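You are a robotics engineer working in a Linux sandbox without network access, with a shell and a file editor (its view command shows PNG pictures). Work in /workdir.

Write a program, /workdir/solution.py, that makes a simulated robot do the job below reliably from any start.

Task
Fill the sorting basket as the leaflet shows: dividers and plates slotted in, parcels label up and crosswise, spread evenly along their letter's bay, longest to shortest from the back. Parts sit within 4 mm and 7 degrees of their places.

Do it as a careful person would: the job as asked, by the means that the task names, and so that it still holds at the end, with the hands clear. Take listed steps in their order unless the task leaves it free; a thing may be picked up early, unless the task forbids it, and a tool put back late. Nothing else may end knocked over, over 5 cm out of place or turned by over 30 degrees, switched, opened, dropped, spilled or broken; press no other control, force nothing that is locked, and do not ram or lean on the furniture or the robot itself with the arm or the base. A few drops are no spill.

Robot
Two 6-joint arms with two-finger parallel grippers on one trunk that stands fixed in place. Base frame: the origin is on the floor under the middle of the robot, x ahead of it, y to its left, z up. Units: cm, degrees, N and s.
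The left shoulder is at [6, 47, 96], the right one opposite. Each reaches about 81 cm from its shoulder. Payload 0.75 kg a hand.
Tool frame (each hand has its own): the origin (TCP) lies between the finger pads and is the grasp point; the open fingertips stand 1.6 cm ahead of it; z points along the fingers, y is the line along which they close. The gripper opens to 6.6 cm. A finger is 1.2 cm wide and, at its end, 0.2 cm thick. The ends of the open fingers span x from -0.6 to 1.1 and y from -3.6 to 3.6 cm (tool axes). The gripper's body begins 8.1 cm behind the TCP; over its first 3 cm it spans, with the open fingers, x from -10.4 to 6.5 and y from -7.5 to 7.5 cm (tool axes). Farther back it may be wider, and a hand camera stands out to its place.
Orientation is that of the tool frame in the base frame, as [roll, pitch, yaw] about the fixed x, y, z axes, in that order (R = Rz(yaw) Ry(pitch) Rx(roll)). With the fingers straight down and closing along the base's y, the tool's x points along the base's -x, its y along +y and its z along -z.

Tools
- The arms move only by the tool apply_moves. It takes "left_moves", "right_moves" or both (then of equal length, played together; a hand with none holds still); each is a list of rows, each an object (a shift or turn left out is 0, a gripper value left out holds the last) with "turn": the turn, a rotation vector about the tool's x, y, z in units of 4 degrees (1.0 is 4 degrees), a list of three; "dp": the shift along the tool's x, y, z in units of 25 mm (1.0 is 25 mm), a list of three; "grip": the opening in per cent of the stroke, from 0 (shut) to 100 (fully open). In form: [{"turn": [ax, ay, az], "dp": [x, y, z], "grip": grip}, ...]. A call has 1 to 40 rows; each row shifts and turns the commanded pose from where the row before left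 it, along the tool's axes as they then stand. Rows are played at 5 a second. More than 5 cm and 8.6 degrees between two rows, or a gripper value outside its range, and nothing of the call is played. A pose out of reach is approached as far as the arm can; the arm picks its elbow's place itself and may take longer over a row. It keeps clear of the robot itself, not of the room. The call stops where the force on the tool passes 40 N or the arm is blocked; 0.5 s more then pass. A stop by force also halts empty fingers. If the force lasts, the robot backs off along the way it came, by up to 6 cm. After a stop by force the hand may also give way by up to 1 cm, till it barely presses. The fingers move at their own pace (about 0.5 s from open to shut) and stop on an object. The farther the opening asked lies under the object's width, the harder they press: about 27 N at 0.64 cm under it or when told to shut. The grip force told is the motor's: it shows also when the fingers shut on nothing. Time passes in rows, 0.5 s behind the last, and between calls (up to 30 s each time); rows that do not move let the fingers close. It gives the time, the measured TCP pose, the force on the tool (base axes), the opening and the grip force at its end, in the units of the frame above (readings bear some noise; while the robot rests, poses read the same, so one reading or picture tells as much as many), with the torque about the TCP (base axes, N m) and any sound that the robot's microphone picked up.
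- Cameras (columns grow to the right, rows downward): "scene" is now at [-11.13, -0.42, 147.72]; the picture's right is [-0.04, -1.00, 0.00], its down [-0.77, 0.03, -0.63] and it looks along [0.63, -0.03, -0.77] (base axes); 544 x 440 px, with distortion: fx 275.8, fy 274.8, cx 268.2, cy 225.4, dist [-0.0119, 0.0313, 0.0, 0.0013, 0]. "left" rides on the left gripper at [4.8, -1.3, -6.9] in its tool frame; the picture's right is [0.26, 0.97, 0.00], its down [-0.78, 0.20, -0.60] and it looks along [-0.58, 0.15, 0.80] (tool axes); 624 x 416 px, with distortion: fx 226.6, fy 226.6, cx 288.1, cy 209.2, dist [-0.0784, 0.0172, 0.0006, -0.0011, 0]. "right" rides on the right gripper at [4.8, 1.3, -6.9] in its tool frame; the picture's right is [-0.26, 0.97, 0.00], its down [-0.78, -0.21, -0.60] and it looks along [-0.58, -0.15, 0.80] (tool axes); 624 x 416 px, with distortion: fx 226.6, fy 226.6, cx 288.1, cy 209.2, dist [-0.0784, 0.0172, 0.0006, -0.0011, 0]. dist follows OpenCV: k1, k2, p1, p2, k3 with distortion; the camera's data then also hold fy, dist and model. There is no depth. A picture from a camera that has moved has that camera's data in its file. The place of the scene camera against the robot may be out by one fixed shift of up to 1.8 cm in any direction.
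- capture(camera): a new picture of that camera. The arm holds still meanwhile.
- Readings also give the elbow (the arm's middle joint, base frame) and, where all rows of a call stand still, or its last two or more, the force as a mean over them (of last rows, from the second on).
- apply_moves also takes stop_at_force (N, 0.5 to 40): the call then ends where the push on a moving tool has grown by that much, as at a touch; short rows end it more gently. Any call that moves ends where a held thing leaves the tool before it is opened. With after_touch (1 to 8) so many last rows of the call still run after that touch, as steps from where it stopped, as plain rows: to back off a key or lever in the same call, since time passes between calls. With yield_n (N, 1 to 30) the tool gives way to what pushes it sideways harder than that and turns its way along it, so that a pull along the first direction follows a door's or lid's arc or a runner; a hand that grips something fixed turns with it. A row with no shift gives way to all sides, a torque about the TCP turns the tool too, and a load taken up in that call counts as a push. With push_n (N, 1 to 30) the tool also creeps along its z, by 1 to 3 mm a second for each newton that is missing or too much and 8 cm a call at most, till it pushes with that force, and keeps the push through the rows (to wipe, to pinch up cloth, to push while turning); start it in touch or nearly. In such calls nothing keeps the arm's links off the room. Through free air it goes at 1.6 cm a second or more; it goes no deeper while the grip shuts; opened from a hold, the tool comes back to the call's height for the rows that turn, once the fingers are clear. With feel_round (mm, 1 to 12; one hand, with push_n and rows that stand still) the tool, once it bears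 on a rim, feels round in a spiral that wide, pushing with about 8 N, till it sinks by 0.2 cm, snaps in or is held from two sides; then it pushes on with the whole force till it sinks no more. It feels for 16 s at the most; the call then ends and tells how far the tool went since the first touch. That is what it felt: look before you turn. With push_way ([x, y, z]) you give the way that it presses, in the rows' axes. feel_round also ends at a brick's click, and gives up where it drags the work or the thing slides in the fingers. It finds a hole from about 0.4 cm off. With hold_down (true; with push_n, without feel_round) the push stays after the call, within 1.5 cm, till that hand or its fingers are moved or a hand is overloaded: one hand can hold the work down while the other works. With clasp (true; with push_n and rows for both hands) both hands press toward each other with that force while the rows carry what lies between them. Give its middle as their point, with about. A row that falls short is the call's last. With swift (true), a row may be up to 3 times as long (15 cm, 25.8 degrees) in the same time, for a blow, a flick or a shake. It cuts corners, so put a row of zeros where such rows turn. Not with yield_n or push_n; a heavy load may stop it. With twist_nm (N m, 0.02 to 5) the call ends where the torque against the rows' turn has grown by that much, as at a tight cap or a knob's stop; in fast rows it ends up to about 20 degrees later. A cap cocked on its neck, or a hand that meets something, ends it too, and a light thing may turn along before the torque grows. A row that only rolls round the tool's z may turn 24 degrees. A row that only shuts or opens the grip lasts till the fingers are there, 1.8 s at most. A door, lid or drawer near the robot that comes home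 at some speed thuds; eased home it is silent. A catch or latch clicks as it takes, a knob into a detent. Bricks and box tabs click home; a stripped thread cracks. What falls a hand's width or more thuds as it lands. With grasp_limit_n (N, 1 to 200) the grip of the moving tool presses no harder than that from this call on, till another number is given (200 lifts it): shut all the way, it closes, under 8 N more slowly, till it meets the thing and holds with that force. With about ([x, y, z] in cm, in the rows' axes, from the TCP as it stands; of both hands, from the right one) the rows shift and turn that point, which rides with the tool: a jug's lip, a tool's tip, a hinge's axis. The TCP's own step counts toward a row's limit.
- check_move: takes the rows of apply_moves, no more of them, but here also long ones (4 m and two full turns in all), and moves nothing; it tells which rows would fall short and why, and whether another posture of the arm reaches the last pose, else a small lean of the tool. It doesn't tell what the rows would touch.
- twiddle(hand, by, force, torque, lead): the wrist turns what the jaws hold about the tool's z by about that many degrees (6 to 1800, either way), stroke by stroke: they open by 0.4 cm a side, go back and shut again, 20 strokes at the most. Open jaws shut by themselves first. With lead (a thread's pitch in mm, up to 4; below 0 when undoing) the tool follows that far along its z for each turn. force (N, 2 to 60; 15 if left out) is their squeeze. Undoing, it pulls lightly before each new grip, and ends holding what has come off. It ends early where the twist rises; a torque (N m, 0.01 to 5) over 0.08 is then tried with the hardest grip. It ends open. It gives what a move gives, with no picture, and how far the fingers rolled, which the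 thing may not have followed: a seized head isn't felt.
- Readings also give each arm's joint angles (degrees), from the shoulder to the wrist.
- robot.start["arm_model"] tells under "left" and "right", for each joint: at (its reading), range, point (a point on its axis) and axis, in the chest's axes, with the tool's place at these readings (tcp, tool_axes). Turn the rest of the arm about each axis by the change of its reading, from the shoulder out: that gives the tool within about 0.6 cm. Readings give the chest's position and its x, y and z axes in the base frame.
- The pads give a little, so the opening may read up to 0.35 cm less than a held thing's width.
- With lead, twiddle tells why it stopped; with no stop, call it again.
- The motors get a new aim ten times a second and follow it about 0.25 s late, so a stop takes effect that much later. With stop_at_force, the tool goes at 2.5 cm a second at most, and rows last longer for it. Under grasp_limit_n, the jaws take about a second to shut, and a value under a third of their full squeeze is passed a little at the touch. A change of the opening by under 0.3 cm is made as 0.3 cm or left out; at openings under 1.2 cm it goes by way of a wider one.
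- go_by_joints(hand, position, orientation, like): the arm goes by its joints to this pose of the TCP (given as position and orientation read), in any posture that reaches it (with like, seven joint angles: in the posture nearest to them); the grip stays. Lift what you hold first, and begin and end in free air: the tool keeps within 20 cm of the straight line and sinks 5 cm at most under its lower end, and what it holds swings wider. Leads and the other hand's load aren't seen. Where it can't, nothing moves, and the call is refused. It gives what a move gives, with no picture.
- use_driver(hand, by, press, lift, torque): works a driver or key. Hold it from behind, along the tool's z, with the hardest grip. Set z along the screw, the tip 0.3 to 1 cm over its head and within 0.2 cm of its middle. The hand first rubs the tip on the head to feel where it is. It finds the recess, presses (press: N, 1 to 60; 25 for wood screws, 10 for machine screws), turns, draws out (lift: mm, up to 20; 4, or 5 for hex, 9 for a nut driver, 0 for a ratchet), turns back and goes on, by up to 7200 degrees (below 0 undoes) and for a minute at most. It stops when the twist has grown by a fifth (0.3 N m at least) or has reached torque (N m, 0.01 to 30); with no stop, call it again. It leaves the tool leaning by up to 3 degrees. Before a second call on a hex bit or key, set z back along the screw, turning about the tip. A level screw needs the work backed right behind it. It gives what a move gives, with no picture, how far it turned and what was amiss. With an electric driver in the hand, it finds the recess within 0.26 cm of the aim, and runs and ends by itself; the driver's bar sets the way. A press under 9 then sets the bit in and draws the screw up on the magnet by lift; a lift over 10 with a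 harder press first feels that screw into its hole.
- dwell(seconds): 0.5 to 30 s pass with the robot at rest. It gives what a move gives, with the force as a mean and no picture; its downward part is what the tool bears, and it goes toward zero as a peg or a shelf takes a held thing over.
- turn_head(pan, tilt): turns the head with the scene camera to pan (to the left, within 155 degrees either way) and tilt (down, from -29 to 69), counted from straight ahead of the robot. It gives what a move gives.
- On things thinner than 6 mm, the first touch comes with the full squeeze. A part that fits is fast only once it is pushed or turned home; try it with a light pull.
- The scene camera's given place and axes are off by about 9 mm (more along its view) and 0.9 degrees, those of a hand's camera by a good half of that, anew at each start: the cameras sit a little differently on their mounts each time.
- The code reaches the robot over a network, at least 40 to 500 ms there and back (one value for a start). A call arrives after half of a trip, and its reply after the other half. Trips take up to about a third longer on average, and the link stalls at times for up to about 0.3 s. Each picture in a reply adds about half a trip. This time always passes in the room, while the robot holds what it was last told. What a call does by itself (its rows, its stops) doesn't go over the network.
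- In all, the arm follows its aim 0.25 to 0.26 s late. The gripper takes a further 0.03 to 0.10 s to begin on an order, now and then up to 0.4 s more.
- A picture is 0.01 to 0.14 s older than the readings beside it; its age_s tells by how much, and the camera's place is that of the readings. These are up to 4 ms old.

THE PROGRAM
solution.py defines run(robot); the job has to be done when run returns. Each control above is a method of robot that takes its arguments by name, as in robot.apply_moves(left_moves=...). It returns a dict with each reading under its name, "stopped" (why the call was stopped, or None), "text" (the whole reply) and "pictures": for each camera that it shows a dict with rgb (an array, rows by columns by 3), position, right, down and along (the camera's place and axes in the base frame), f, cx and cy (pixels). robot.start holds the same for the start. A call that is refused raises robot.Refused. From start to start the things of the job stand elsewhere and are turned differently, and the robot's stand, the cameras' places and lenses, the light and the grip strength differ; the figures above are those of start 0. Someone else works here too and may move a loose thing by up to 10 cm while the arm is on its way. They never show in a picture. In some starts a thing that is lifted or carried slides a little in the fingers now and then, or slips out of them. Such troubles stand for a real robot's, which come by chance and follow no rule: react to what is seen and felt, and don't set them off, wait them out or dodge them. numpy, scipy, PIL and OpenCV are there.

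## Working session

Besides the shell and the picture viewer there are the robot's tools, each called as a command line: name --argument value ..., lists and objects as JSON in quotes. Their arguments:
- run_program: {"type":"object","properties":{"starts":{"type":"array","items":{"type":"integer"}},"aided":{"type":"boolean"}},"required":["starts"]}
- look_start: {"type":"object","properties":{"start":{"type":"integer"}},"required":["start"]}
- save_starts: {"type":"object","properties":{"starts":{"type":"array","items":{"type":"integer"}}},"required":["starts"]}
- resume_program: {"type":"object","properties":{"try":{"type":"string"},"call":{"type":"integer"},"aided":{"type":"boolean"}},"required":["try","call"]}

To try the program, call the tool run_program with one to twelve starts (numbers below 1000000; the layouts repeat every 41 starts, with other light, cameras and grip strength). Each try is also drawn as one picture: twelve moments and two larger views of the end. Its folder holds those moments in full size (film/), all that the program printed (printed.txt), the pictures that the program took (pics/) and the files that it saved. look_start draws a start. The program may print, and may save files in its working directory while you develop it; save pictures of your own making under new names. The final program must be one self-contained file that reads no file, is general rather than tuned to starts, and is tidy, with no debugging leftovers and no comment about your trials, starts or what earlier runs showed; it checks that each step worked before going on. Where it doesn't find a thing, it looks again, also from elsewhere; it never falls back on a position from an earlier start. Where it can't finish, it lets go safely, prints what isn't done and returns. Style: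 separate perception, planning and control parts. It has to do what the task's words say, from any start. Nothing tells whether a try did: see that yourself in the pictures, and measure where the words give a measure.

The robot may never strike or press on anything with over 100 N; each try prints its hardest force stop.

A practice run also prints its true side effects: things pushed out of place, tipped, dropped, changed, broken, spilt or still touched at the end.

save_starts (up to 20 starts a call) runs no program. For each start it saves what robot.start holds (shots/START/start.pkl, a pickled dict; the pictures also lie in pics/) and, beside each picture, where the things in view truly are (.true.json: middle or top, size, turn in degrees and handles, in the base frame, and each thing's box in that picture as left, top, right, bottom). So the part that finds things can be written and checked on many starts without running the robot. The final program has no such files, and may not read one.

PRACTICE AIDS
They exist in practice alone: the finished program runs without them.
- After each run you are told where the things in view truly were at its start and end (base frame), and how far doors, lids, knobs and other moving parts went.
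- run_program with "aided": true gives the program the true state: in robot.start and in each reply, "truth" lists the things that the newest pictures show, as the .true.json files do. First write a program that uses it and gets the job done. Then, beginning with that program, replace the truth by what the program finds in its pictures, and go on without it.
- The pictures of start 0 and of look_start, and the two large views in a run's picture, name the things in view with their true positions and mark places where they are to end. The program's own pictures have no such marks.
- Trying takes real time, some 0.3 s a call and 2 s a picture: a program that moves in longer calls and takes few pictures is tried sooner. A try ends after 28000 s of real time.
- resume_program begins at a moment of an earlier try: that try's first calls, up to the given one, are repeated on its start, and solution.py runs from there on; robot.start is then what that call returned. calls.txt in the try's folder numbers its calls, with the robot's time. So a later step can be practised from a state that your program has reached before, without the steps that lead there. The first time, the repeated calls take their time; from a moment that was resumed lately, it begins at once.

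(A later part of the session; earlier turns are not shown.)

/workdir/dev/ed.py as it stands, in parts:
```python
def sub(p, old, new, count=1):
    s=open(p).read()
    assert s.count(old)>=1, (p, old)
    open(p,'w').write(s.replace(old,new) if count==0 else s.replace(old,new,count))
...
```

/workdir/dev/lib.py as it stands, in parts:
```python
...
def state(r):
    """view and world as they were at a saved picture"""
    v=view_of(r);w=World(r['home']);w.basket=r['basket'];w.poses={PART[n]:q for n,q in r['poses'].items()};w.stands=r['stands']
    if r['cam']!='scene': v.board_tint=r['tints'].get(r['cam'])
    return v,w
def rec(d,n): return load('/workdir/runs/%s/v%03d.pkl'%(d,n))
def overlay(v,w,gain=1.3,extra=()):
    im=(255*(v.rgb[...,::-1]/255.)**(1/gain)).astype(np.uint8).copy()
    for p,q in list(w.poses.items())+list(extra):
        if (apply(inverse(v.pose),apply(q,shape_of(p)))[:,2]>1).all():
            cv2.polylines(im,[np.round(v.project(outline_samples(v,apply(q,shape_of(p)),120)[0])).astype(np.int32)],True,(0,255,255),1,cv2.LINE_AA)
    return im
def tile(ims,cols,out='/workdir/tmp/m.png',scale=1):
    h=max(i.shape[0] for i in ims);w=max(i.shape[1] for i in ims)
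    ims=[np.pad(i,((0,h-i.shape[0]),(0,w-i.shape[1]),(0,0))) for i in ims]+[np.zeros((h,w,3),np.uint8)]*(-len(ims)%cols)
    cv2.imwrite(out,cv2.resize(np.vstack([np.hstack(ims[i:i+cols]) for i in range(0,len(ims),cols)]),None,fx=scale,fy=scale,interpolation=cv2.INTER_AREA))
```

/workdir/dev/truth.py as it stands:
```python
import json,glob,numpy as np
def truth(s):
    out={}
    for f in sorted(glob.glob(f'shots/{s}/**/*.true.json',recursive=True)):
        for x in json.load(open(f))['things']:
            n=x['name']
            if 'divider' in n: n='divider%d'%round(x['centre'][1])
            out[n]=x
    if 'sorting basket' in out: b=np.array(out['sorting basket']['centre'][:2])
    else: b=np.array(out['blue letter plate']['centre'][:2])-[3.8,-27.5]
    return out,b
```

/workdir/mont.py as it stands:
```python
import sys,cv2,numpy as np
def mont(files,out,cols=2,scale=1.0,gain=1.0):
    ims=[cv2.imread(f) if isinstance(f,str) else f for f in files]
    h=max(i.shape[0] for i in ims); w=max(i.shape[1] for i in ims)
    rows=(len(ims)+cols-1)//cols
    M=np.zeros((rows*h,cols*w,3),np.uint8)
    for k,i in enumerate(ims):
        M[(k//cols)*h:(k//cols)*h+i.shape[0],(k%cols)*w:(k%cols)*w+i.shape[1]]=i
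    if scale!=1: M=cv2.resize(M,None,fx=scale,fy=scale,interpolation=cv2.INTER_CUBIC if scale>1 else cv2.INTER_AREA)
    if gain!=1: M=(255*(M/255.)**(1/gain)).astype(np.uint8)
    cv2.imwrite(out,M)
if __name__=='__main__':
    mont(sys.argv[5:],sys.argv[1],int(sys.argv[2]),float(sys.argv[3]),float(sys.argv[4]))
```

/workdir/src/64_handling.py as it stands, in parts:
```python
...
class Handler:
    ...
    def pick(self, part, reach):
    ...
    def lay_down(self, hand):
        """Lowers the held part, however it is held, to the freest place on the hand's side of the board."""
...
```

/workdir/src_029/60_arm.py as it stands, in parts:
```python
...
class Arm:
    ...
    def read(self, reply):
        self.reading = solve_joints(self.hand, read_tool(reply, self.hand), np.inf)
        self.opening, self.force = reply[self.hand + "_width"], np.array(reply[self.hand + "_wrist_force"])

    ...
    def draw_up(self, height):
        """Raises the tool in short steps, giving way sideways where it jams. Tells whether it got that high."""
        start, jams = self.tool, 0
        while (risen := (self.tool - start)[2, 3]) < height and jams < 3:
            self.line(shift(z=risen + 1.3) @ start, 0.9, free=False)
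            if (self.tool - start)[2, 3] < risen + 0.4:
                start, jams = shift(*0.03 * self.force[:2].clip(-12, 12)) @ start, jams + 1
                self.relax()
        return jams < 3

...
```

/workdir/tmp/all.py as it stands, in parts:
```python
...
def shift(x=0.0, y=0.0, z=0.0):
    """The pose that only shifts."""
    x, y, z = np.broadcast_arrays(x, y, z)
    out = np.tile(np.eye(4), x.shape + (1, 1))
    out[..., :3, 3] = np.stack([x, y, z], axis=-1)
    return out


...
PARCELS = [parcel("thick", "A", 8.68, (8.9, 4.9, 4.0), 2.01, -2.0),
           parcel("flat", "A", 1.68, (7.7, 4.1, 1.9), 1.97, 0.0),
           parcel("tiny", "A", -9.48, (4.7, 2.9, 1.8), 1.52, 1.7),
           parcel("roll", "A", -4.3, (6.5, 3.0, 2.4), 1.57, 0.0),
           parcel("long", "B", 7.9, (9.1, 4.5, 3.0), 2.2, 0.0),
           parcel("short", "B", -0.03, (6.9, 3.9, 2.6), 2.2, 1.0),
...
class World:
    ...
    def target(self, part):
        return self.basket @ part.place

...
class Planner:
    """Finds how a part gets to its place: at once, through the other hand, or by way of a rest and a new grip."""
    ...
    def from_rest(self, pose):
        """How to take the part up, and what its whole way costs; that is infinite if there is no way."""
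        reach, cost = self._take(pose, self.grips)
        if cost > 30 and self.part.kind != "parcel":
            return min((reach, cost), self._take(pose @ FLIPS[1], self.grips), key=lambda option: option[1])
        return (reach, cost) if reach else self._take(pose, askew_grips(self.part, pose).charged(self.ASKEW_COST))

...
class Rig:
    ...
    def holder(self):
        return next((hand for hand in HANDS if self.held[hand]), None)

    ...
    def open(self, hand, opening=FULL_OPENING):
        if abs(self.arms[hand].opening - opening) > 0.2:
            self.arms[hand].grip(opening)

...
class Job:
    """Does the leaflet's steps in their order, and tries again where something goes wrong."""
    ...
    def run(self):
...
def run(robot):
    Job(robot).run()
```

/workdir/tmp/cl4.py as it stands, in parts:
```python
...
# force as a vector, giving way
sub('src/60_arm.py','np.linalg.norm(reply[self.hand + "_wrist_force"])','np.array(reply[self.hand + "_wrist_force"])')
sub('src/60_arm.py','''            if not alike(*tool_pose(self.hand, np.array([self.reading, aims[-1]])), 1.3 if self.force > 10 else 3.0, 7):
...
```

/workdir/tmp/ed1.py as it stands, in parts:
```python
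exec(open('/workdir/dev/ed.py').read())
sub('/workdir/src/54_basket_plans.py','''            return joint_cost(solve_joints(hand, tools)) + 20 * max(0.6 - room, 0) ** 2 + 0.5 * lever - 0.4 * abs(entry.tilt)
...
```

```bash
cd /workdir && grep -n -A60 "^33[5-9] \|^34[0-7] " runs/029_start79/trace.txt | awk -F- '!s[$1]++' | cut -c1-260 | head -50
```

```text
452:335 748.3 confirm plate B {'right_moves': 4} ["right joints allow a turn about the tool's z of: [50.0, -300.0]"]
453-    right cmd [  31.    47.4   82.1 -105.4   26.6  122.7] read-cmd [ 0.1  0.4  1.5 -0.4 -0.2  0.7] lag [-0.08 -0.    0.59] F [-2.  -1.6  1.6] J [31.1, 47.8, 0.0, 83.5, -105.6, 26.3, 123.1]
454:336 750.8 confirm plate B {'right_moves': 8} ["right joints allow a turn about the tool's z of: [50.0, -290.0]"]
455-    right cmd [  29.5   52.8   74.  -101.3   24.4  117.1] read-cmd [ 0.2  0.6  1.2 -0.3  0.1  0.6] lag [0.01 0.04 0.7 ] F [-3.  -1.8  0.9] J [29.7, 53.3, 0.0, 75.2, -101.3, 24.6, 117.5]
456:337 752.4 confirm plate B {'right_moves': 1, 'grasp_limit_n': 200.0} ["right joints allow a turn about the tool's z of: [50.0, -290.0]"]
457:338 754.2 confirm plate B {'right_moves': 5} ["right joints allow a turn about the tool's z of: [60.0, -290.0]"]
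458-    right cmd [ 29.7  49.5  75.1 -98.8  24.5 114.3] read-cmd [ 0.1  3.2  0.8 -2.1 -0.1  3.1] lag [-0.25 -0.1  -1.85] F [10.   4.2 -9.1] J [29.8, 52.7, 0.0, 75.9, -101.0, 24.5, 117.4]
459:339 755.2 confirm plate B {'right_moves': 1} ["right joints allow a turn about the tool's z of: [50.0, -290.0]"]
460-    right cmd [  29.7   51.4   75.  -100.9   24.8  117.1] read-cmd [ 0.1  1.1  1.2 -0.3 -0.2  0.5] lag [-0.08 -0.01  0.1 ] F [-0.1  0.1 -1.6] J [29.8, 52.6, 0.0, 76.0, -101.1, 24.6, 117.4]
461:340 757.1 confirm plate B {'right_moves': 5} ["right joints allow a turn about the tool's z of: [60.0, -290.0]"]
462-    right cmd [ 29.5  49.7  73.1 -97.1  24.4 112.3] read-cmd [ 0.3  2.7  2.2 -0.5 -0.1  1.3] lag [-0.92 -0.26 -2.51] F [-3.8 -1.3 -5.2] J [29.8, 52.5, 0.0, 75.2, -97.4, 24.3, 113.4]
463:341 758.1 confirm plate B {'right_moves': 1} ["right joints allow a turn about the tool's z of: [60.0, -290.0]"]
464-    right cmd [ 29.8  51.2  74.4 -97.5  24.6 113.3] read-cmd [-0.   1.3  1.2 -1.8 -0.4  2. ] lag [ 0.01 -0.01 -0.01] F [-3.   0.5  1.8] J [29.8, 52.5, 0.0, 75.5, -99.3, 24.3, 115.2]
465:342 759.7 confirm plate B {'right_moves': 4} ["right joints allow a turn about the tool's z of: [60.0, -290.0]"]
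466-    right cmd [ 29.7  49.3  73.5 -97.2  24.7 112.5] read-cmd [ 0.2  2.8  1.6  0.5 -0.3 -0.2] lag [-0.72 -0.22 -2.3 ] F [-2.2  0.4 -4.7] J [29.9, 52.2, 0.0, 75.1, -96.6, 24.4, 112.2]
467:343 760.7 confirm plate B {'right_moves': 1} ["right joints allow a turn about the tool's z of: [60.0, -290.0]"]
468-    right cmd [ 29.8  50.8  74.3 -96.6  24.8 112. ] read-cmd [ 0.   1.3  1.2 -1.5 -0.3  1.9] lag [-0.03 -0.01 -0.04] F [ 3.1  1.6 -1.2] J [29.9, 52.2, 0.0, 75.4, -98.0, 24.4, 113.7]
469:344 761.8 confirm plate B {'right_moves': 1, 'grasp_limit_n': 200.0} ["right joints allow a turn about the tool's z of: [60.0, -290.0]"]
470:345 764.4 confirm plate B {'right_moves': 9} ["right joints allow a turn about the tool's z of: [60.0, -290.0]"]
471-    right cmd [ 31.9  40.3  84.6 -95.1  27.  111.5] read-cmd [-0.1  2.2  0.8 -0.8  0.1  1.3] lag [ 0.02 -0.31 -0.89] F [ 3.1  2.5 -3. ] J [31.7, 42.5, 0.0, 85.4, -95.8, 27.1, 112.8]
472:346 765.8 confirm plate B {'right_moves': 1, 'grasp_limit_n': 200.0} ["right joints allow a turn about the tool's z of: [60.0, -290.0]"]
473-348 770.0 result plate B {'right_moves': 14} ["right joints allow a turn about the tool's z of: [70.0, -270.0]"]
474-    right cmd [ 34.5  26.3  91.2 -81.3  30.1  97.9] read-cmd [-0.3  2.   1.4 -0.2 -0.6  0.4] lag [-0.07 -0.33 -1.24] F [ 0.1  0.3 -3.6] J [34.2, 28.4, 0.0, 92.6, -81.4, 29.6, 98.1]
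475-349 774.4 relocate {'right_moves': 18} ["right joints allow a turn about the tool's z of: [170.0, -170.0]"]
476-    right cmd [  2.9 -21.4 106.4   0.1  92.6   2.1] read-cmd [ 0.2  0.6  0.5 -0.4 -0.5  0.3] lag [0.22 0.05 0.21] F [2.5 0.6 1.3] J [3.2, -20.8, 0.0, 106.9, -0.3, 92.2, 2.4]
477-351 779.6 relocate {'left_moves': 19} ["left joints allow a turn about the tool's z of: [310.0, -30.0]"]
478-    left cmd [ 51.4  29.7  75.9   2.5  59.  139.8] read-cmd [-0.3  0.4  1.3  0.   0.4 -0.6] lag [0.01 0.49 0.33] F [-2.9  2.3 -0.7] J [51.2, 30.0, 0.0, 77.3, 2.6, 59.3, 139.1]
479-353 785.0 relocate {'left_moves': 19} ["left joints allow a turn about the tool's z of: [180.0, -170.0]"]
480-    left cmd [  3.2 -21.5 106.9  -3.9  93.6   4.5] read-cmd [ 0.4  1.3 -0.5 -0.4 -0.1  0. ] lag [ 0.59 -0.08  0.28] F [ 2.6 -0.5  0.7] J [3.5, -20.2, 0.0, 106.5, -4.2, 93.7, 4.4]
481-354 789.8 relocate {'right_moves': 20} ["right joints allow a turn about the tool's z of: [90.0, -250.0]"]
482-    right cmd [ 30.2  43.6  77.2 -65.3  23.7  82.2] read-cmd [-0.2  0.5  1.   0.5  0.3 -0.4] lag [ 0.16 -0.38  0.71] F [-3.1 -2.3  1.1] J [30.0, 44.2, 0.0, 78.1, -64.7, 24.1, 81.6]
483-356 791.5 confirm plate B {'right_moves': 1, 'grasp_limit_n': 200.0} ["right joints allow a turn about the tool's z of: [90.0, -250.0]"]
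484-357 793.1 confirm plate B {'right_moves': 4} ["right joints allow a turn about the tool's z of: [80.0, -260.0]"]
485-    right cmd [ 29.7  47.6  76.  -70.9  22.3  88.1] read-cmd [ 0.   0.6  1.   1.   0.2 -0.7] lag [-0.01 -0.15  0.6 ] F [-3.1 -1.9  1.4] J [29.7, 48.2, 0.0, 77.0, -69.7, 22.7, 87.1]
486-358 795.5 confirm plate B {'right_moves': 8} ["right joints allow a turn about the tool's z of: [90.0, -260.0]"]
487-    right cmd [ 28.4  53.4  68.3 -66.1  22.   82.2] read-cmd [ 0.2  0.3  1.7 -1.3  0.1  1.5] lag [-0.14  0.02  0.73] F [-3.4 -1.4  1.3] J [28.7, 53.8, 0.0, 69.9, -67.2, 22.2, 83.5]
488-359 797.2 confirm plate B {'right_moves': 1, 'grasp_limit_n': 200.0} ["right joints allow a turn about the tool's z of: [90.0, -260.0]"]
489-360 799.0 confirm plate B {'right_moves': 5} ["right joints allow a turn about the tool's z of: [90.0, -250.0]"]
490-    right cmd [ 28.7  50.1  69.5 -64.5  23.1  80.5] read-cmd [ 0.   3.1  0.9 -0.8 -0.8  1.7] lag [-0.36 -0.01 -1.93] F [10.6  4.8 -9.2] J [28.7, 53.2, 0.0, 70.4, -65.0, 22.2, 81.8]
491-361 800.0 confirm plate B {'right_moves': 1} ["right joints allow a turn about the tool's z of: [90.0, -260.0]"]
492-    right cmd [ 28.7  51.8  69.6 -65.3  22.4  81.9] read-cmd [ 0.   1.3  1.1 -1.3 -0.3  1.7] lag [-0.   -0.01 -0.01] F [4.8 2.6 0.6] J [28.7, 53.2, 0.0, 70.7, -66.4, 22.0, 83.3]
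493-362 801.7 confirm plate B {'right_moves': 5} ["right joints allow a turn about the tool's z of: [90.0, -250.0]"]
494-    right cmd [ 28.7  50.6  67.4 -62.9  23.4  78.8] read-cmd [ 0.2  2.3  2.5 -0.7 -0.4  1.2] lag [-0.93 -0.31 -2.16] F [-4.3 -1.6 -4.4] J [28.8, 53.0, 0.0, 69.8, -63.3, 23.1, 79.6]
495-363 802.8 confirm plate B {'right_moves': 1} ["right joints allow a turn about the tool's z of: [90.0, -250.0]"]
496-    right cmd [ 28.8  51.6  69.1 -63.6  23.2  79.7] read-cmd [ 0.1  1.4  1.1 -1.3 -0.2  1.8] lag [-0.02 -0.   -0.04] F [ 1.1  1.9 -1.3] J [28.9, 53.0, 0.0, 70.0, -64.9, 23.0, 81.4]
497-364 804.4 confirm plate B {'right_moves': 4} ["right joints allow a turn about the tool's z of: [90.0, -250.0]"]
498-    right cmd [ 28.5  50.   68.  -62.7  23.1  78.6] read-cmd [ 0.2  2.8  1.9 -0.3 -0.2  0.8] lag [-0.83 -0.18 -2.34] F [-3.3  0.  -5.9] J [28.7, 52.8, 0.0, 69.8, -62.8, 23.0, 79.2]
499-365 805.4 confirm plate B {'right_moves': 1} ["right joints allow a turn about the tool's z of: [90.0, -250.0]"]
500-    right cmd [ 28.7  51.4  69.  -63.   23.1  79.1] read-cmd [ 0.1  1.4  0.9 -1.2 -0.1  1.5] lag [0.04 0.03 0.08] F [-0.5  0.5 -0.4] J [28.8, 52.8, 0.0, 69.8, -63.9, 23.0, 80.2]
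501-366 806.5 confirm plate B {'right_moves': 1, 'grasp_limit_n': 200.0} ["right joints allow a turn about the tool's z of: [90.0, -250.0]"]
```

```bash
cd /workdir && python3 - <<'EOF'
exec(open('dev/ed.py').read())
sub('src/60_arm.py','''        """Raises the tool in short steps, giving way sideways where it jams. Tells whether it got that high."""''','''        """Raises the tool in short steps. At a jam it gives way sideways and pulls harder. Tells whether it got up."""''')
sub('src/60_arm.py','shift(z=risen + 1.3) @ start','shift(z=risen + 1.3 + 0.6 * jams) @ start')
EOF
cat > dev/e14.py <<'EOF'
def experiment(J,S):
    prepare=Job.prepare
    def prep(self):
        prepare(self);w=self.world
        if w.home[0,3]>50 and not getattr(S,'laid',0):
            S.laid=1;p=PARCELS[int(abs(S.start['left_position'][0])*1000)%10]
            for _ in range(3):
                if not self.rig.holder() and p in w.poses:
                    reach,c=Planner(w,p,w.target(p)).from_rest(w.poses[p])
                    if reach: w.poses[p]=reach.pose;self.handler.pick(p,reach)
            if self.rig.holder(): self.handler.lay_down(self.rig.holder())
    Job.prepare=prep
    J.run()
EOF
grep -n -E '.{121,}' src/*.py; dev/mk.sh e14 && rm -rf src_029 && cp -r src src_030
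```

```text
(no output)
```

run_program --starts '[72,113,127,120,133,57]' --aided true

```text
start 72: the program ran to its end; ended at 1642 s after 852 calls; force stops 0; side effects: none; picture: runs/030_start72/film.png
truly, at the start (base frame, cm): basket divider middle [40.0, -35.0, 79.7], turned -90.0 degrees; basket divider middle [40.0, -40.2, 79.7], turned -90.0 degrees; blue letter plate middle [45.0, -26.5, 78.5], turned -90.0 degrees; green letter plate middle [54.0, -26.5, 78.5], turned -90.0 degrees; yellow letter plate middle [49.5, -26.5, 78.5], turned -90.0 degrees; thick parcel middle [43.5, 41.8, 77.8], turned 93.0 degrees; flat parcel middle [35.5, -27.0, 76.7], turned -98.0 degrees; roll parcel middle [26.5, 27.5, 77.0], turned -78.0 degrees; tiny parcel middle [49.8, 39.4, 76.7], turned -65.0 degrees; long parcel middle [26.5, 38.5, 77.3], turned -95.0 degrees; short parcel middle [44.2, 27.8, 77.1], turned -86.0 degrees; slim parcel middle [34.6, 42.6, 76.8], turned -174.0 degrees; wide parcel middle [26.5, -27.0, 77.1], turned -83.0 degrees; square parcel middle [35.3, 28.5, 77.4], turned -94.0 degrees; stubby parcel middle [61.7, 14.2, 76.4], turned -50.0 degrees; sorting basket middle [41.2, 1.0, 82.2], turned -90.0 degrees
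truly, at the end (base frame, cm): basket divider middle [41.2, 6.6, 80.1], turned -90.0 degrees; basket divider middle [41.2, -4.6, 80.1], turned -90.0 degrees; blue letter plate middle [56.2, 12.2, 89.8], turned -90.0 degrees; green letter plate middle [56.2, 1.0, 89.8], turned -89.0 degrees; yellow letter plate middle [56.2, -10.2, 89.8], turned -90.0 degrees; thick parcel middle [49.5, 12.2, 78.2], turned -89.0 degrees; flat parcel middle [42.6, 12.2, 77.1], turned -90.0 degrees; roll parcel middle [36.6, 12.2, 77.4], turned -90.0 degrees; tiny parcel middle [31.6, 12.2, 77.1], turned -91.0 degrees; long parcel middle [49.0, 1.0, 77.7], turned -90.0 degrees; short parcel middle [41.0, 1.1, 77.5], turned -90.0 degrees; slim parcel middle [33.2, 0.8, 77.2], turned -90.0 degrees; wide parcel middle [49.0, -10.1, 77.5], turned -90.0 degrees; square parcel middle [41.1, -10.3, 77.8], turned -89.0 degrees; stubby parcel middle [32.9, -10.1, 77.6], turned -90.0 degrees
The basket is filled as the leaflet shows.

start 113: the program ran to its end; ended at 1485 s after 789 calls; force stops 0; side effects: none; picture: runs/030_start113/film.png
truly, at the start (base frame, cm): basket divider middle [40.0, -35.0, 79.7], turned -90.0 degrees; basket divider middle [40.0, -40.2, 79.7], turned -90.0 degrees; blue letter plate middle [45.0, -26.5, 78.5], turned -90.0 degrees; green letter plate middle [54.0, -26.5, 78.5], turned -90.0 degrees; yellow letter plate middle [49.5, -26.5, 78.5], turned -90.0 degrees; thick parcel middle [43.5, 41.8, 77.8], turned 93.0 degrees; flat parcel middle [35.5, -27.0, 76.7], turned -98.0 degrees; roll parcel middle [26.5, 27.5, 77.0], turned -78.0 degrees; tiny parcel middle [49.8, 39.4, 76.7], turned -65.0 degrees; long parcel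 middle [26.5, 38.5, 77.3], turned -95.0 degrees; short parcel middle [44.2, 27.8, 77.1], turned -86.0 degrees; slim parcel middle [34.6, 42.6, 76.8], turned -174.0 degrees; wide parcel middle [26.5, -27.0, 77.1], turned -83.0 degrees; square parcel middle [35.3, 28.5, 77.4], turned -94.0 degrees; stubby parcel middle [61.7, 14.2, 76.4], turned -50.0 degrees; sorting basket middle [41.2, 1.0, 82.2], turned -90.0 degrees
truly, at the end (base frame, cm): basket divider middle [40.9, 6.8, 80.1], turned -90.0 degrees; basket divider middle [41.3, -4.4, 80.1], turned -90.0 degrees; blue letter plate middle [56.1, 12.4, 89.8], turned -90.0 degrees; green letter plate middle [56.2, 1.2, 89.8], turned -90.0 degrees; yellow letter plate middle [56.3, -10.0, 89.8], turned -90.0 degrees; thick parcel middle [49.7, 12.3, 78.2], turned -88.0 degrees; flat parcel middle [42.8, 12.5, 77.1], turned -89.0 degrees; roll parcel middle [36.7, 12.2, 77.4], turned -90.0 degrees; tiny parcel middle [31.6, 12.2, 77.1], turned -89.0 degrees; long parcel middle [49.0, 1.3, 77.7], turned -91.0 degrees; short parcel middle [41.0, 1.1, 77.5], turned -90.0 degrees; slim parcel middle [33.3, 1.0, 77.2], turned -88.0 degrees; wide parcel middle [49.3, -9.9, 77.5], turned -89.0 degrees; square parcel middle [41.0, -9.9, 77.8], turned -89.0 degrees; stubby parcel middle [33.1, -10.2, 77.6], turned -89.0 degrees
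trouble: the fingers missed the short parcel
The basket is filled as the leaflet shows.

start 127: the program ran to its end; ended at 1776 s after 928 calls; force stops 0; side effects: none; picture: runs/030_start127/film.png
truly, at the start (base frame, cm): basket divider middle [60.0, -35.0, 79.7], turned -90.0 degrees; basket divider middle [60.0, -40.2, 79.7], turned -90.0 degrees; blue letter plate middle [65.0, -26.5, 78.5], turned -90.0 degrees; green letter plate middle [74.0, -26.5, 78.5], turned -90.0 degrees; yellow letter plate middle [69.5, -26.5, 78.5], turned -90.0 degrees; thick parcel middle [65.8, 39.9, 77.8], turned -116.0 degrees; flat parcel middle [55.5, -27.0, 76.7], turned -98.0 degrees; roll parcel middle [46.5, 27.5, 77.0], turned -78.0 degrees; tiny parcel middle [73.0, 27.0, 76.7], turned -100.0 degrees; long parcel middle [46.5, 38.5, 77.3], turned -95.0 degrees; short parcel middle [62.6, 27.2, 77.1], turned -74.0 degrees; slim parcel middle [56.6, 42.9, 76.8], turned 18.0 degrees; wide parcel middle [46.5, -27.0, 77.1], turned -83.0 degrees; square parcel middle [55.3, 28.5, 77.4], turned -94.0 degrees; stubby parcel middle [74.0, 36.9, 77.2], turned -111.0 degrees; sorting basket middle [61.2, 1.0, 82.2], turned -90.0 degrees
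truly, at the end (base frame, cm): basket divider middle [61.5, 6.5, 80.1], turned 90.0 degrees; basket divider middle [61.3, -4.6, 80.1], turned -90.0 degrees; blue letter plate middle [76.3, 12.2, 89.8], turned -90.0 degrees; green letter plate middle [76.3, 1.0, 89.8], turned -90.0 degrees; yellow letter plate middle [76.3, -10.2, 89.8], turned -90.0 degrees; thick parcel middle [69.9, 11.9, 78.2], turned -88.0 degrees; flat parcel middle [62.9, 12.3, 77.1], turned -91.0 degrees; roll parcel middle [56.9, 12.1, 77.4], turned -90.0 degrees; tiny parcel middle [51.7, 12.2, 77.1], turned -92.0 degrees; long parcel middle [69.3, 1.1, 77.7], turned -90.0 degrees; short parcel middle [61.4, 1.0, 77.5], turned -90.0 degrees; slim parcel middle [53.3, 0.8, 77.2], turned -91.0 degrees; wide parcel middle [69.4, -10.3, 77.5], turned -91.0 degrees; square parcel middle [61.1, -10.4, 77.8], turned -90.0 degrees; stubby parcel middle [53.2, -10.3, 77.6], turned -89.0 degrees
truly, parts that move: left drawer of the table slides from 0 (shut) to 310 (open) mm: 0 at the start, 0 to 0 on the way, 0 at the end; right drawer of the table slides from 0 (shut) to 310 (open) mm: 0 at the start, 0 to 0 on the way, 0 at the end
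trouble: the fingers missed the flat parcel
The basket is filled as the leaflet shows.

start 120: the program ran to its end; ended at 1769 s after 900 calls; force stops 1, the hardest at 40 N; side effects: none; picture: runs/030_start120/film.png
truly, at the start (base frame, cm): basket divider middle [55.0, -30.0, 79.7], turned -90.0 degrees; basket divider middle [55.0, -35.2, 79.7], turned -90.0 degrees; blue letter plate middle [60.0, -21.5, 78.5], turned -90.0 degrees; green letter plate middle [69.0, -21.5, 78.5], turned -90.0 degrees; yellow letter plate middle [64.5, -21.5, 78.5], turned -90.0 degrees; thick parcel middle [59.0, 43.5, 77.8], turned -84.0 degrees; flat parcel middle [50.5, -22.0, 76.7], turned -98.0 degrees; roll parcel middle [41.5, 32.5, 77.0], turned -78.0 degrees; tiny parcel middle [68.0, 32.0, 76.7], turned -100.0 degrees; long parcel middle [41.5, 43.5, 77.3], turned -95.0 degrees; short parcel middle [59.2, 32.8, 77.1], turned -86.0 degrees; slim parcel middle [50.9, 41.8, 76.8], turned -128.0 degrees; wide parcel middle [41.5, -22.0, 77.1], turned -83.0 degrees; square parcel middle [50.3, 33.5, 77.4], turned -94.0 degrees; stubby parcel middle [70.4, 42.2, 77.2], turned 20.0 degrees; sorting basket middle [56.2, 6.0, 82.2], turned -90.0 degrees
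truly, at the end (base frame, cm): basket divider middle [56.4, 11.6, 80.1], turned -90.0 degrees; basket divider middle [56.5, 0.4, 80.1], turned -90.0 degrees; blue letter plate middle [71.3, 17.2, 89.8], turned -90.0 degrees; green letter plate middle [71.3, 6.0, 89.8], turned -90.0 degrees; yellow letter plate middle [71.3, -5.2, 89.8], turned -90.0 degrees; thick parcel middle [64.7, 17.2, 78.2], turned -90.0 degrees; flat parcel middle [57.9, 17.1, 77.1], turned -90.0 degrees; roll parcel middle [51.9, 17.0, 77.4], turned -90.0 degrees; tiny parcel middle [46.6, 17.3, 77.1], turned -90.0 degrees; long parcel middle [64.1, 6.1, 77.7], turned -90.0 degrees; short parcel middle [56.2, 6.0, 77.5], turned -90.0 degrees; slim parcel middle [48.3, 6.2, 77.2], turned -90.0 degrees; wide parcel middle [64.2, -5.2, 77.5], turned -91.0 degrees; square parcel middle [56.2, -5.1, 77.8], turned -90.0 degrees; stubby parcel middle [48.2, -5.2, 77.6], turned -90.0 degrees
truly, parts that move: right drawer of the table slides from 0 (shut) to 310 (open) mm: 0 at the start, 0 to 0 on the way, 0 at the end; left drawer of the table slides from 0 (shut) to 310 (open) mm: 0 at the start, 0 to 0 on the way, 0 at the end
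trouble: the left hand missed the plate A
The basket is filled as the leaflet shows.

start 133: the program ran to its end; ended at 1640 s after 872 calls; force stops 0; side effects: none; picture: runs/030_start133/film.png
truly, at the start (base frame, cm): basket divider middle [55.0, -30.0, 79.7], turned -90.0 degrees; basket divider middle [55.0, -35.2, 79.7], turned -90.0 degrees; blue letter plate middle [60.0, -21.5, 78.5], turned -90.0 degrees; green letter plate middle [69.0, -21.5, 78.5], turned -90.0 degrees; yellow letter plate middle [64.5, -21.5, 78.5], turned -90.0 degrees; thick parcel middle [57.3, 43.8, 77.8], turned -104.0 degrees; flat parcel middle [50.5, -22.0, 76.7], turned -98.0 degrees; roll parcel middle [41.5, 32.5, 77.0], turned -78.0 degrees; tiny parcel middle [67.2, 33.7, 76.7], turned -101.0 degrees; long parcel middle [41.5, 43.5, 77.3], turned -95.0 degrees; short parcel middle [60.9, 33.4, 77.1], turned 68.0 degrees; slim parcel middle [50.2, 44.5, 76.8], turned -104.0 degrees; wide parcel middle [41.5, -22.0, 77.1], turned -83.0 degrees; square parcel middle [50.3, 33.5, 77.4], turned -94.0 degrees; stubby parcel middle [68.2, 44.0, 77.2], turned -75.0 degrees; sorting basket middle [56.2, 6.0, 82.2], turned -90.0 degrees
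truly, at the end (base frame, cm): basket divider middle [56.3, 11.5, 80.1], turned -90.0 degrees; basket divider middle [56.2, 0.3, 80.1], turned -90.0 degrees; blue letter plate middle [71.1, 17.2, 89.8], turned -90.0 degrees; green letter plate middle [71.2, 5.9, 89.8], turned -90.0 degrees; yellow letter plate middle [71.2, -5.3, 89.8], turned -90.0 degrees; thick parcel middle [64.9, 17.2, 78.2], turned -89.0 degrees; flat parcel middle [57.8, 16.9, 77.1], turned -90.0 degrees; roll parcel middle [51.8, 16.9, 77.4], turned -89.0 degrees; tiny parcel middle [46.4, 17.1, 77.1], turned -90.0 degrees; long parcel middle [64.2, 5.8, 77.7], turned -89.0 degrees; short parcel middle [56.0, 6.1, 77.5], turned -90.0 degrees; slim parcel middle [48.2, 6.0, 77.2], turned -90.0 degrees; wide parcel middle [64.1, -5.4, 77.5], turned -90.0 degrees; square parcel middle [56.2, -5.4, 77.8], turned -89.0 degrees; stubby parcel middle [48.1, -5.3, 77.6], turned -89.0 degrees
truly, parts that move: right drawer of the table slides from 0 (shut) to 310 (open) mm: 0 at the start, 0 to 0 on the way, 0 at the end; left drawer of the table slides from 0 (shut) to 310 (open) mm: 0 at the start, 0 to 0 on the way, 0 at the end
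The basket is filled as the leaflet shows.

start 57: the program ran to its end; ended at 1775 s after 785 calls; force stops 0; side effects: none; picture: runs/030_start57/film.png
truly, at the start (base frame, cm): basket divider middle [55.0, -45.0, 79.7], turned -90.0 degrees; basket divider middle [55.0, -50.2, 79.7], turned -90.0 degrees; blue letter plate middle [60.0, -36.5, 78.5], turned -90.0 degrees; green letter plate middle [69.0, -36.5, 78.5], turned -90.0 degrees; yellow letter plate middle [64.5, -36.5, 78.5], turned -90.0 degrees; thick parcel middle [59.0, 28.5, 77.8], turned -84.0 degrees; flat parcel middle [50.5, -37.0, 76.7], turned -98.0 degrees; roll parcel middle [41.5, 17.5, 77.0], turned -78.0 degrees; tiny parcel middle [68.0, 17.0, 76.7], turned -100.0 degrees; long parcel middle [41.5, 28.5, 77.3], turned -95.0 degrees; short parcel middle [59.2, 17.8, 77.1], turned -86.0 degrees; slim parcel middle [51.6, 29.2, 76.8], turned 166.0 degrees; wide parcel middle [37.7, -38.7, 77.1], turned -87.0 degrees; square parcel middle [50.3, 18.5, 77.4], turned -94.0 degrees; stubby parcel middle [69.5, 25.6, 77.2], turned 43.0 degrees; sorting basket middle [56.2, -9.0, 82.2], turned -90.0 degrees
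truly, at the end (base frame, cm): basket divider middle [56.4, -3.4, 80.1], turned -90.0 degrees; basket divider middle [56.4, -14.6, 80.1], turned -90.0 degrees; blue letter plate middle [71.3, 2.1, 89.8], turned -90.0 degrees; green letter plate middle [71.3, -9.1, 89.8], turned -90.0 degrees; yellow letter plate middle [71.3, -20.3, 89.8], turned -90.0 degrees; thick parcel middle [65.1, 2.0, 78.2], turned -88.0 degrees; flat parcel middle [57.8, 2.1, 77.1], turned -90.0 degrees; roll parcel middle [52.0, 2.0, 77.4], turned -90.0 degrees; tiny parcel middle [46.7, 2.3, 77.1], turned -90.0 degrees; long parcel middle [64.1, -9.0, 77.7], turned -90.0 degrees; short parcel middle [56.3, -9.1, 77.5], turned -88.0 degrees; slim parcel middle [48.3, -9.0, 77.2], turned -90.0 degrees; wide parcel middle [64.2, -20.2, 77.5], turned -90.0 degrees; square parcel middle [56.2, -20.2, 77.8], turned -89.0 degrees; stubby parcel middle [48.2, -20.2, 77.6], turned -91.0 degrees
truly, parts that move: right drawer of the table slides from 0 (shut) to 310 (open) mm: 0 at the start, 0 to 0 on the way, 0 at the end; left drawer of the table slides from 0 (shut) to 310 (open) mm: 0 at the start, 0 to 0 on the way, 0 at the end
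trouble: a move was stopped: stopped in row 6 (left hand): the held thing left the tool; the commanded pose is now the measured one
The basket is filled as the leaflet shows.
```

```bash
cd /workdir
ls runs/030_start120 | grep -v "^v[0-9]"; grep -n -B14 -A30 "STOP" runs/030_start120/log.txt | cut -c1-220 | head -90; grep -n "LAY DOWN\|DRAW_UP\|peck\|NOT SEATED\|EXC\|SHUT\|MISS" runs/030_start*/log.txt | cut -c1-170
```

```text
calls.txt
film
film.png
log.txt
pics
printed.txt
solution.py
trace.txt
24-right divider t=356 real 480 call 149 v49
25- pick right axis y pad [-2.   0.   1.9] lean 10 tip 0 at [ 54.7  -35.69  79.71]
26-  v49 confirm moved 0.05 0 truth-est [ 0.04  0.13 -0.01] yaw -0 tilt 0 (est tilt 0)
27- put right axis y pad [-2.03  0.    1.94] lean 10 tip 0 at [43.51 -1.95 80.1 ]
28-  v50 grip unseen truth-est [-0.06 -0.01 -0.04] yaw -0 tilt 0 (est tilt 0)
29-  tilt 0
30-  v51 grip unseen truth-est [-0.08 -0.08  0.04] yaw -0 tilt 0 (est tilt 0)
31-    sinks 1 True [-0.02 -0.04 -0.21] F [-1.1 -0.5  0. ] w 0.32
32-    sinks 1 True [0.11 0.03 0.21] F [-1.  -0.4  9.4] w 0.32
33-  seated [ 0.16 -0.01  0.02 -0.13 -0.39  0.03] right
34-  v52 RESULT right divider +0 [-0.  0.  0.  0.] truth-est [ 0.08  0.01 -0.  ] yaw -0 tilt 0 (est tilt 0)
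35-plate A t=399 real 516 call 176 v53
36- pick right axis y pad [1.  0.  1.7] lean 30 tip 0 at [ 59.83 -21.95  78.55]
37-  v53 confirm moved 0.01 0 truth-est [-0.02  0.02 -0.05] yaw -0 tilt 0 (est tilt 0)
38:  STOP 182 stopped in row 1 (right hand): the force on the tool passed its limit at 40 N (the readings are from after the stop); the commanded pose is now the measured one
39- pass handover to left at [ 36.53  -6.   101.  ]
40-  v54 grip unseen truth-est [ 23.25 -15.85 -22.82] yaw -30 tilt 0 (est tilt 0)
41-  v55 offer unseen truth-est [ 23.25 -15.85 -22.82] yaw -30 tilt 0 (est tilt 0)
42-  MISS 0.4 0.0
43-  EXC Trouble('the left hand missed the plate A')
44-  TROUBLE t=434 real 540 call 195 v56 NoneType: None
45-
46-  RELOCATE t=437 real 542 call 198 v56
47-  SEARCH plate A [ 36.32  -6.16 101.49] t=451 real 551 call 203 v58
48-  v60 RESULT plate A +3 None 
49-  SEARCHED [ 59.85 -21.92  78.56  -0.     0.   -90.7 ] truth-est [-0.04  0.09 -0.06] yaw 0 tilt 0 (est tilt 0) t=574 real 636 call 248 v79
50- pick right axis y pad [1.  0.  1.7] lean 30 tip 0 at [ 59.85 -21.92  78.56]
51-  v79 confirm moved 0.03 0 truth-est [-0.05  0.06 -0.06] yaw 0 tilt 0 (est tilt 0)
52- pass handover to left at [ 36.5  -6.  101. ]
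53-  v80 grip unseen truth-est [ 0.05 -0.02 -0.12] yaw 0 tilt 1 (est tilt 1)
54-  v81 offer unseen truth-est [ 0.05 -0.02 -0.12] yaw 0 tilt 1 (est tilt 1)
55- put left axis y pad [-1.03  0.    0.74] lean 40 tip 0 at [58.64 14.75 89.8 ]
56-  v82 grip unseen truth-est [ 0.01  0.06 -0.22] yaw 0 tilt 0 (est tilt 0)
57-    basket unseen [-12.63  -1.95] 0.07
58-  tilt -16
59-  v83 offer moved 0.17 1 truth-est [ 0.04  0.13 -0.06] yaw 0 tilt 16 (est tilt 15)
60-    sinks 1 True [-0.13 -0.03 -0.08] F [0.  0.6 1.3] w 0.29
61-    sinks 4 True [-0.08  0.08 -0.15] F [-4.4  2.  -1. ] w 0.29
62-    sinks 1 True [0.03 0.06 0.28] F [-3.2  1.7  8.1] w 0.29
63-  seated [-0.04 -0.04  0.08 -0.15 -0.59 -0.02] right
64-    basket unseen [-12.58  -1.97] 0.05
65-  v86 RESULT plate A +1 [0. 0. 0. 0.] truth-est [-0.01  0.04  0.  ] yaw -0 tilt 0 (est tilt 0)
66-plate C t=659 real 723 call 294 v87
67- pick right axis y pad [1.  0.  1.7] lean 50 tip 0 at [ 64.33 -22.02  78.55]
68-  v87 confirm moved 0.04 0 truth-est [ 0.02  0.08 -0.05] yaw 2 tilt 0 (est tilt 0)
runs/030_start113/log.txt:123:  MISS 3.9 0.0
runs/030_start113/log.txt:124:  EXC Trouble('the fingers missed the short parcel')
runs/030_start113/log.txt:194:  SHUT 5.532109381760026 3.9
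runs/030_start120/log.txt:42:  MISS 0.4 0.0
runs/030_start120/log.txt:43:  EXC Trouble('the left hand missed the plate A')
runs/030_start127/log.txt:124:  MISS 4.1 0.0
runs/030_start127/log.txt:125:  EXC Trouble('the fingers missed the flat parcel')
runs/030_start57/log.txt:134:  EXC Trouble('a move was stopped: stopped in row 6 (left hand): the held thing left the tool; the commanded pose is now the measured one')
runs/030_start72/log.txt:191:  SHUT 5.532109381760026 3.35
```

```bash
cd /workdir && grep -n -A22 "^178 " runs/030_start120/trace.txt | cut -c1-330; sed -n 178,186p runs/030_start120/calls.txt | cut -c1-300; cat src/62_rig.py
```

```text
178 405.6 s capture
179 406.9 s apply_moves
180 408.5 s apply_moves
181 410.7 s apply_moves
182 411.6 s apply_moves
183 413.0 s apply_moves
184 415.6 s apply_moves
185 419.3 s apply_moves
186 423.6 s apply_moves
# ======================================================================================================================
# Control: both arms in the known world
# ======================================================================================================================

@dataclass
class Held:
    part: Part
    grip: np.ndarray  # the tool's pose in the part's frame
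    width: float
    origin: np.ndarray  # the pose from which the part was taken

    def __post_init__(self):
        self.first_grip = self.grip

    def fits(self, opening):
        """Whether the fingers stand as far apart as they do on the part, be it squared up or askew."""
        thickness = self.part.size[np.argmax(abs(self.grip[:3, 1]))]
        return max(thickness - 0.45, 0.1) < opening < self.width + 0.25

    @property
    def pivots(self):
        """Whether this is a plate that is held by its edges, so that its slot can swing it upright."""
        return self.part.kind == "plate" and self.width > 1

    @property
    def final_grip(self):
        """The grip once the part is in place: a slot swings a plate back a little between the fingers."""
        give = 10.0 if self.pivots else 3.0 if self.part.kind == "plate" else 0.0
        swing = to_vector(inverse(self.grip) @ self.first_grip)[4]
        return self.grip @ shift(*PAD) @ turn("y", np.clip(swing, -give, give)) @ shift(*-PAD)


class Rig:
    """Takes the hands where they are wanted, one at a time, with the other arm out of the way."""

    PARKING = {hand: solve_joints(hand, shift(31, 46 * SIDE[hand], 108) @ turn("y", 180)) for hand in HANDS}

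    def __init__(self, robot):
        self.robot = robot
        self.calibration = Calibration(robot.start)
        self.arms = {hand: Arm(robot, hand, self.calibration) for hand in HANDS}
        self.held = dict.fromkeys(HANDS)
        self.world = None

    def holder(self):
        return next((hand for hand in HANDS if self.held[hand]), None)

    def points(self, hand):
        """Points on the gripper and on what it holds, in the tool frame."""
        points, held = gripper_points(hand, self.arms[hand].opening), self.held[hand]
        return np.vstack([points, held_points(held.part, held.grip)]) if held else points

    def obstacles(self, hand):
        obstacles, rival = Obstacles(self.world), other(hand)
        arm, held = self.arms[rival], self.held[rival]
        if not self.parked(rival):
            to_tool = inverse(arm.tool)
            obstacles.airborne.append(lambda p: gripper_distance(rival, apply(to_tool, p), arm.opening, arm.opening))
            if held:
                half = held.part.size / 2
                obstacles.airborne.append(lambda p: box_distance(apply(held.grip @ to_tool, p), -half, half))
        return obstacles

    def parked(self, hand):
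        return travel(self.arms[hand].joints, self.PARKING[hand]) < 9

    def speed(self, hand):
        return 3.0 if self.held[hand] else 4.5

    def route(self, hand, joints):
        arm = self.arms[hand]
        arm.follow(plan_route(self.obstacles(hand), hand, arm.joints, joints, self.points(hand)), self.speed(hand))

    def park(self, *hands):
        for hand in sorted(hands, key=lambda hand: -self.arms[hand].tool[2, 3]):
            if not self.parked(hand):
                self.route(hand, self.PARKING[hand])

    def go(self, hand, tool):
        self.park(other(hand))
        self.route(hand, solve_joints(hand, tool))

    def open(self, hand, opening=FULL_OPENING):
        if abs(self.arms[hand].opening - opening) > 0.2:
            self.arms[hand].grip(opening)

    def viewpoints(self, hand, target, distances, lowest=0.0):
        obstacles = self.obstacles(hand) if self.held[other(hand)] else Obstacles(self.world)
        return find_viewpoints(obstacles, hand, self.arms[hand].model.mount, np.asarray(target, float), distances,
                               self.points(hand), lowest)

    def go_to_view(self, hand, viewpoints, costs):
        """Goes to the cheapest viewpoint to which the arm has a route. Tells whether there is one."""
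        arm = self.arms[hand]
        for best in np.argsort(costs + 0.02 * travel(viewpoints.joints, arm.joints))[:min(np.isfinite(costs).sum(), 4)]:
            if not self.held[other(hand)]:
                self.park(other(hand))
            try:
                route = plan_route(self.obstacles(hand), hand, arm.joints, viewpoints.joints[best], self.points(hand))
            except Trouble:
                continue
            arm.follow(route, self.speed(hand))
            return True
        return False
```

```bash
cd /workdir && grep -A20 "^179 " runs/030_start120/trace.txt | cut -c1-330; cat > tmp/h7.py <<'EOF'
exec(open('/workdir/dev/lib.py').read())
ims=[]
for n in (53,54,55):
    r=rec('030_start120',n);v,w=state(r);print(r['opening']);ims.append(overlay(v,w))
tile(ims,2)
EOF
python3 tmp/h7.py
```

```text
179 406.9 confirm plate A {'right_moves': 1, 'grasp_limit_n': 200.0} ["right joints allow a turn about the tool's z of: [70.0, -270.0]"]
180 408.5 confirm plate A {'right_moves': 5} ["right joints allow a turn about the tool's z of: [80.0, -260.0]"]
    right cmd [13.  45.4 59.6 31.3 68.5 92.9] read-cmd [ 0.3 -0.   1.3 -0.3 -0.7  0.1] lag [0.15 0.08 1.23] F [1.  0.6 1.9] J [13.2, 45.4, 0.0, 60.9, 31.1, 67.8, 92.8]
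181 410.7 confirm plate A {'right_moves': 8} ["right joints allow a turn about the tool's z of: [80.0, -260.0]"]
    right cmd [14.8 52.6 57.2 32.5 63.2 90.9] read-cmd [-0.   0.   2.  -0.1 -0.8 -0.1] lag [ 0.01 -0.23  0.79] F [-4.7 -1.1  1. ] J [14.7, 52.7, 0.0, 59.2, 32.4, 62.3, 90.8]
182 411.6 confirm plate A {'right_moves': 1, 'grasp_limit_n': 200.0} ["right joints allow a turn about the tool's z of: [80.0, -260.0]", 'stops so far: 1, the hardest at 40 N', 'stopped in row 1 (right hand): the force on the tool passed its limit at 40 N (the readings are from after the stop); the commanded pose is now the meas
183 413.0 confirm plate A {'right_moves': 4} ["right joints allow a turn about the tool's z of: [80.0, -260.0]", 'stops so far: 1, the hardest at 40 N']
    right cmd [14.6 49.4 57.  32.  64.7 91.8] read-cmd [ 0.1  1.3  2.2  0.1 -1.1  0. ] lag [-0.35 -0.13 -0.59] F [ 3.3  0.7 -1.6] J [14.7, 50.7, 0.0, 59.2, 32.2, 63.5, 91.7]
184 415.6 confirm plate A {'right_moves': 10} ["right joints allow a turn about the tool's z of: [70.0, -270.0]", 'stops so far: 1, the hardest at 40 N']
    right cmd [15.2 38.6 54.5 29.6 75.9 99.5] read-cmd [-0.2  1.3  2.3 -0.1 -0.9 -0.1] lag [-0.17 -0.39 -0.7 ] F [ 1.6  0.8 -2.2] J [15.1, 39.8, 0.0, 56.9, 29.6, 74.9, 99.3]
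185 419.3 confirm plate A {'right_moves': 13} ["right joints allow a turn about the tool's z of: [70.0, -270.0]", 'stops so far: 1, the hardest at 40 N']
    right cmd [41.3 22.5 65.6 29.2 83.6 99.1] read-cmd [ 0.1  1.7  0.1 -0.3 -0.5  0.7] lag [ 0.35  0.15 -0.13] F [3.8 3.5 0.3] J [41.4, 24.3, 0.0, 65.7, 28.9, 83.1, 99.7]
186 423.6 confirm plate A {'left_moves': 18} ["left joints allow a turn about the tool's z of: [170.0, -170.0]", 'stops so far: 1, the hardest at 40 N']
    left cmd [61.1 12.5 77.3 -3.4 48.7  1.7] read-cmd [-0.2  0.2  1.7  0.2 -0.2 -0.2] lag [-0.15  0.4   0.18] F [-1.6  4.5 -1.6] J [60.9, 12.7, 0.0, 79.0, -3.2, 48.5, 1.5]
189 425.2 offer plate A {'left_moves': 1, 'grasp_limit_n': 200.0} ["left joints allow a turn about the tool's z of: [170.0, -170.0]", 'stops so far: 1, the hardest at 40 N']
190 426.8 offer plate A {'left_moves': 5} ["left joints allow a turn about the tool's z of: [170.0, -170.0]", 'stops so far: 1, the hardest at 40 N']
    left cmd [61.  17.9 74.7 -3.8 45.7  1.9] read-cmd [-0.   0.3  1.4  0.6  0.2 -0.4] lag [-0.34  0.29  0.36] F [-2.   3.6 -0.2] J [61.0, 18.2, 0.0, 76.0, -3.2, 46.0, 1.5]
191 428.9 offer plate A {'left_moves': 7} ["left joints allow a turn about the tool's z of: [170.0, -170.0]", 'stops so far: 1, the hardest at 40 N']
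    left cmd [61.  22.4 72.2 -3.8 43.7  1.9] read-cmd [ 0.   0.3  1.4  0.4  0.3 -0.2] lag [-0.35  0.29  0.47] F [-1.1  2.8 -1.3] J [61.0, 22.7, 0.0, 73.6, -3.3, 44.0, 1.6]
192 429.7 offer plate A {'left_moves': 1} ["left joints allow a turn about the tool's z of: [170.0, -170.0]", 'stops so far: 1, the hardest at 40 N']
    left cmd [61.  21.4 72.8 -3.9 44.1  1.7] read-cmd [-0.   1.2  0.8  0.4 -0.2 -0.1] lag [-0.09 -0.07  0.01] F [ 0.4 -0.8 -0.7] J [61.0, 22.7, 0.0, 73.6, -3.5, 44.0, 1.6]
{'left': 6.59, 'right': 6.59}
{'left': 6.59, 'right': 0.47}
{'left': 6.59, 'right': 0.47}
```

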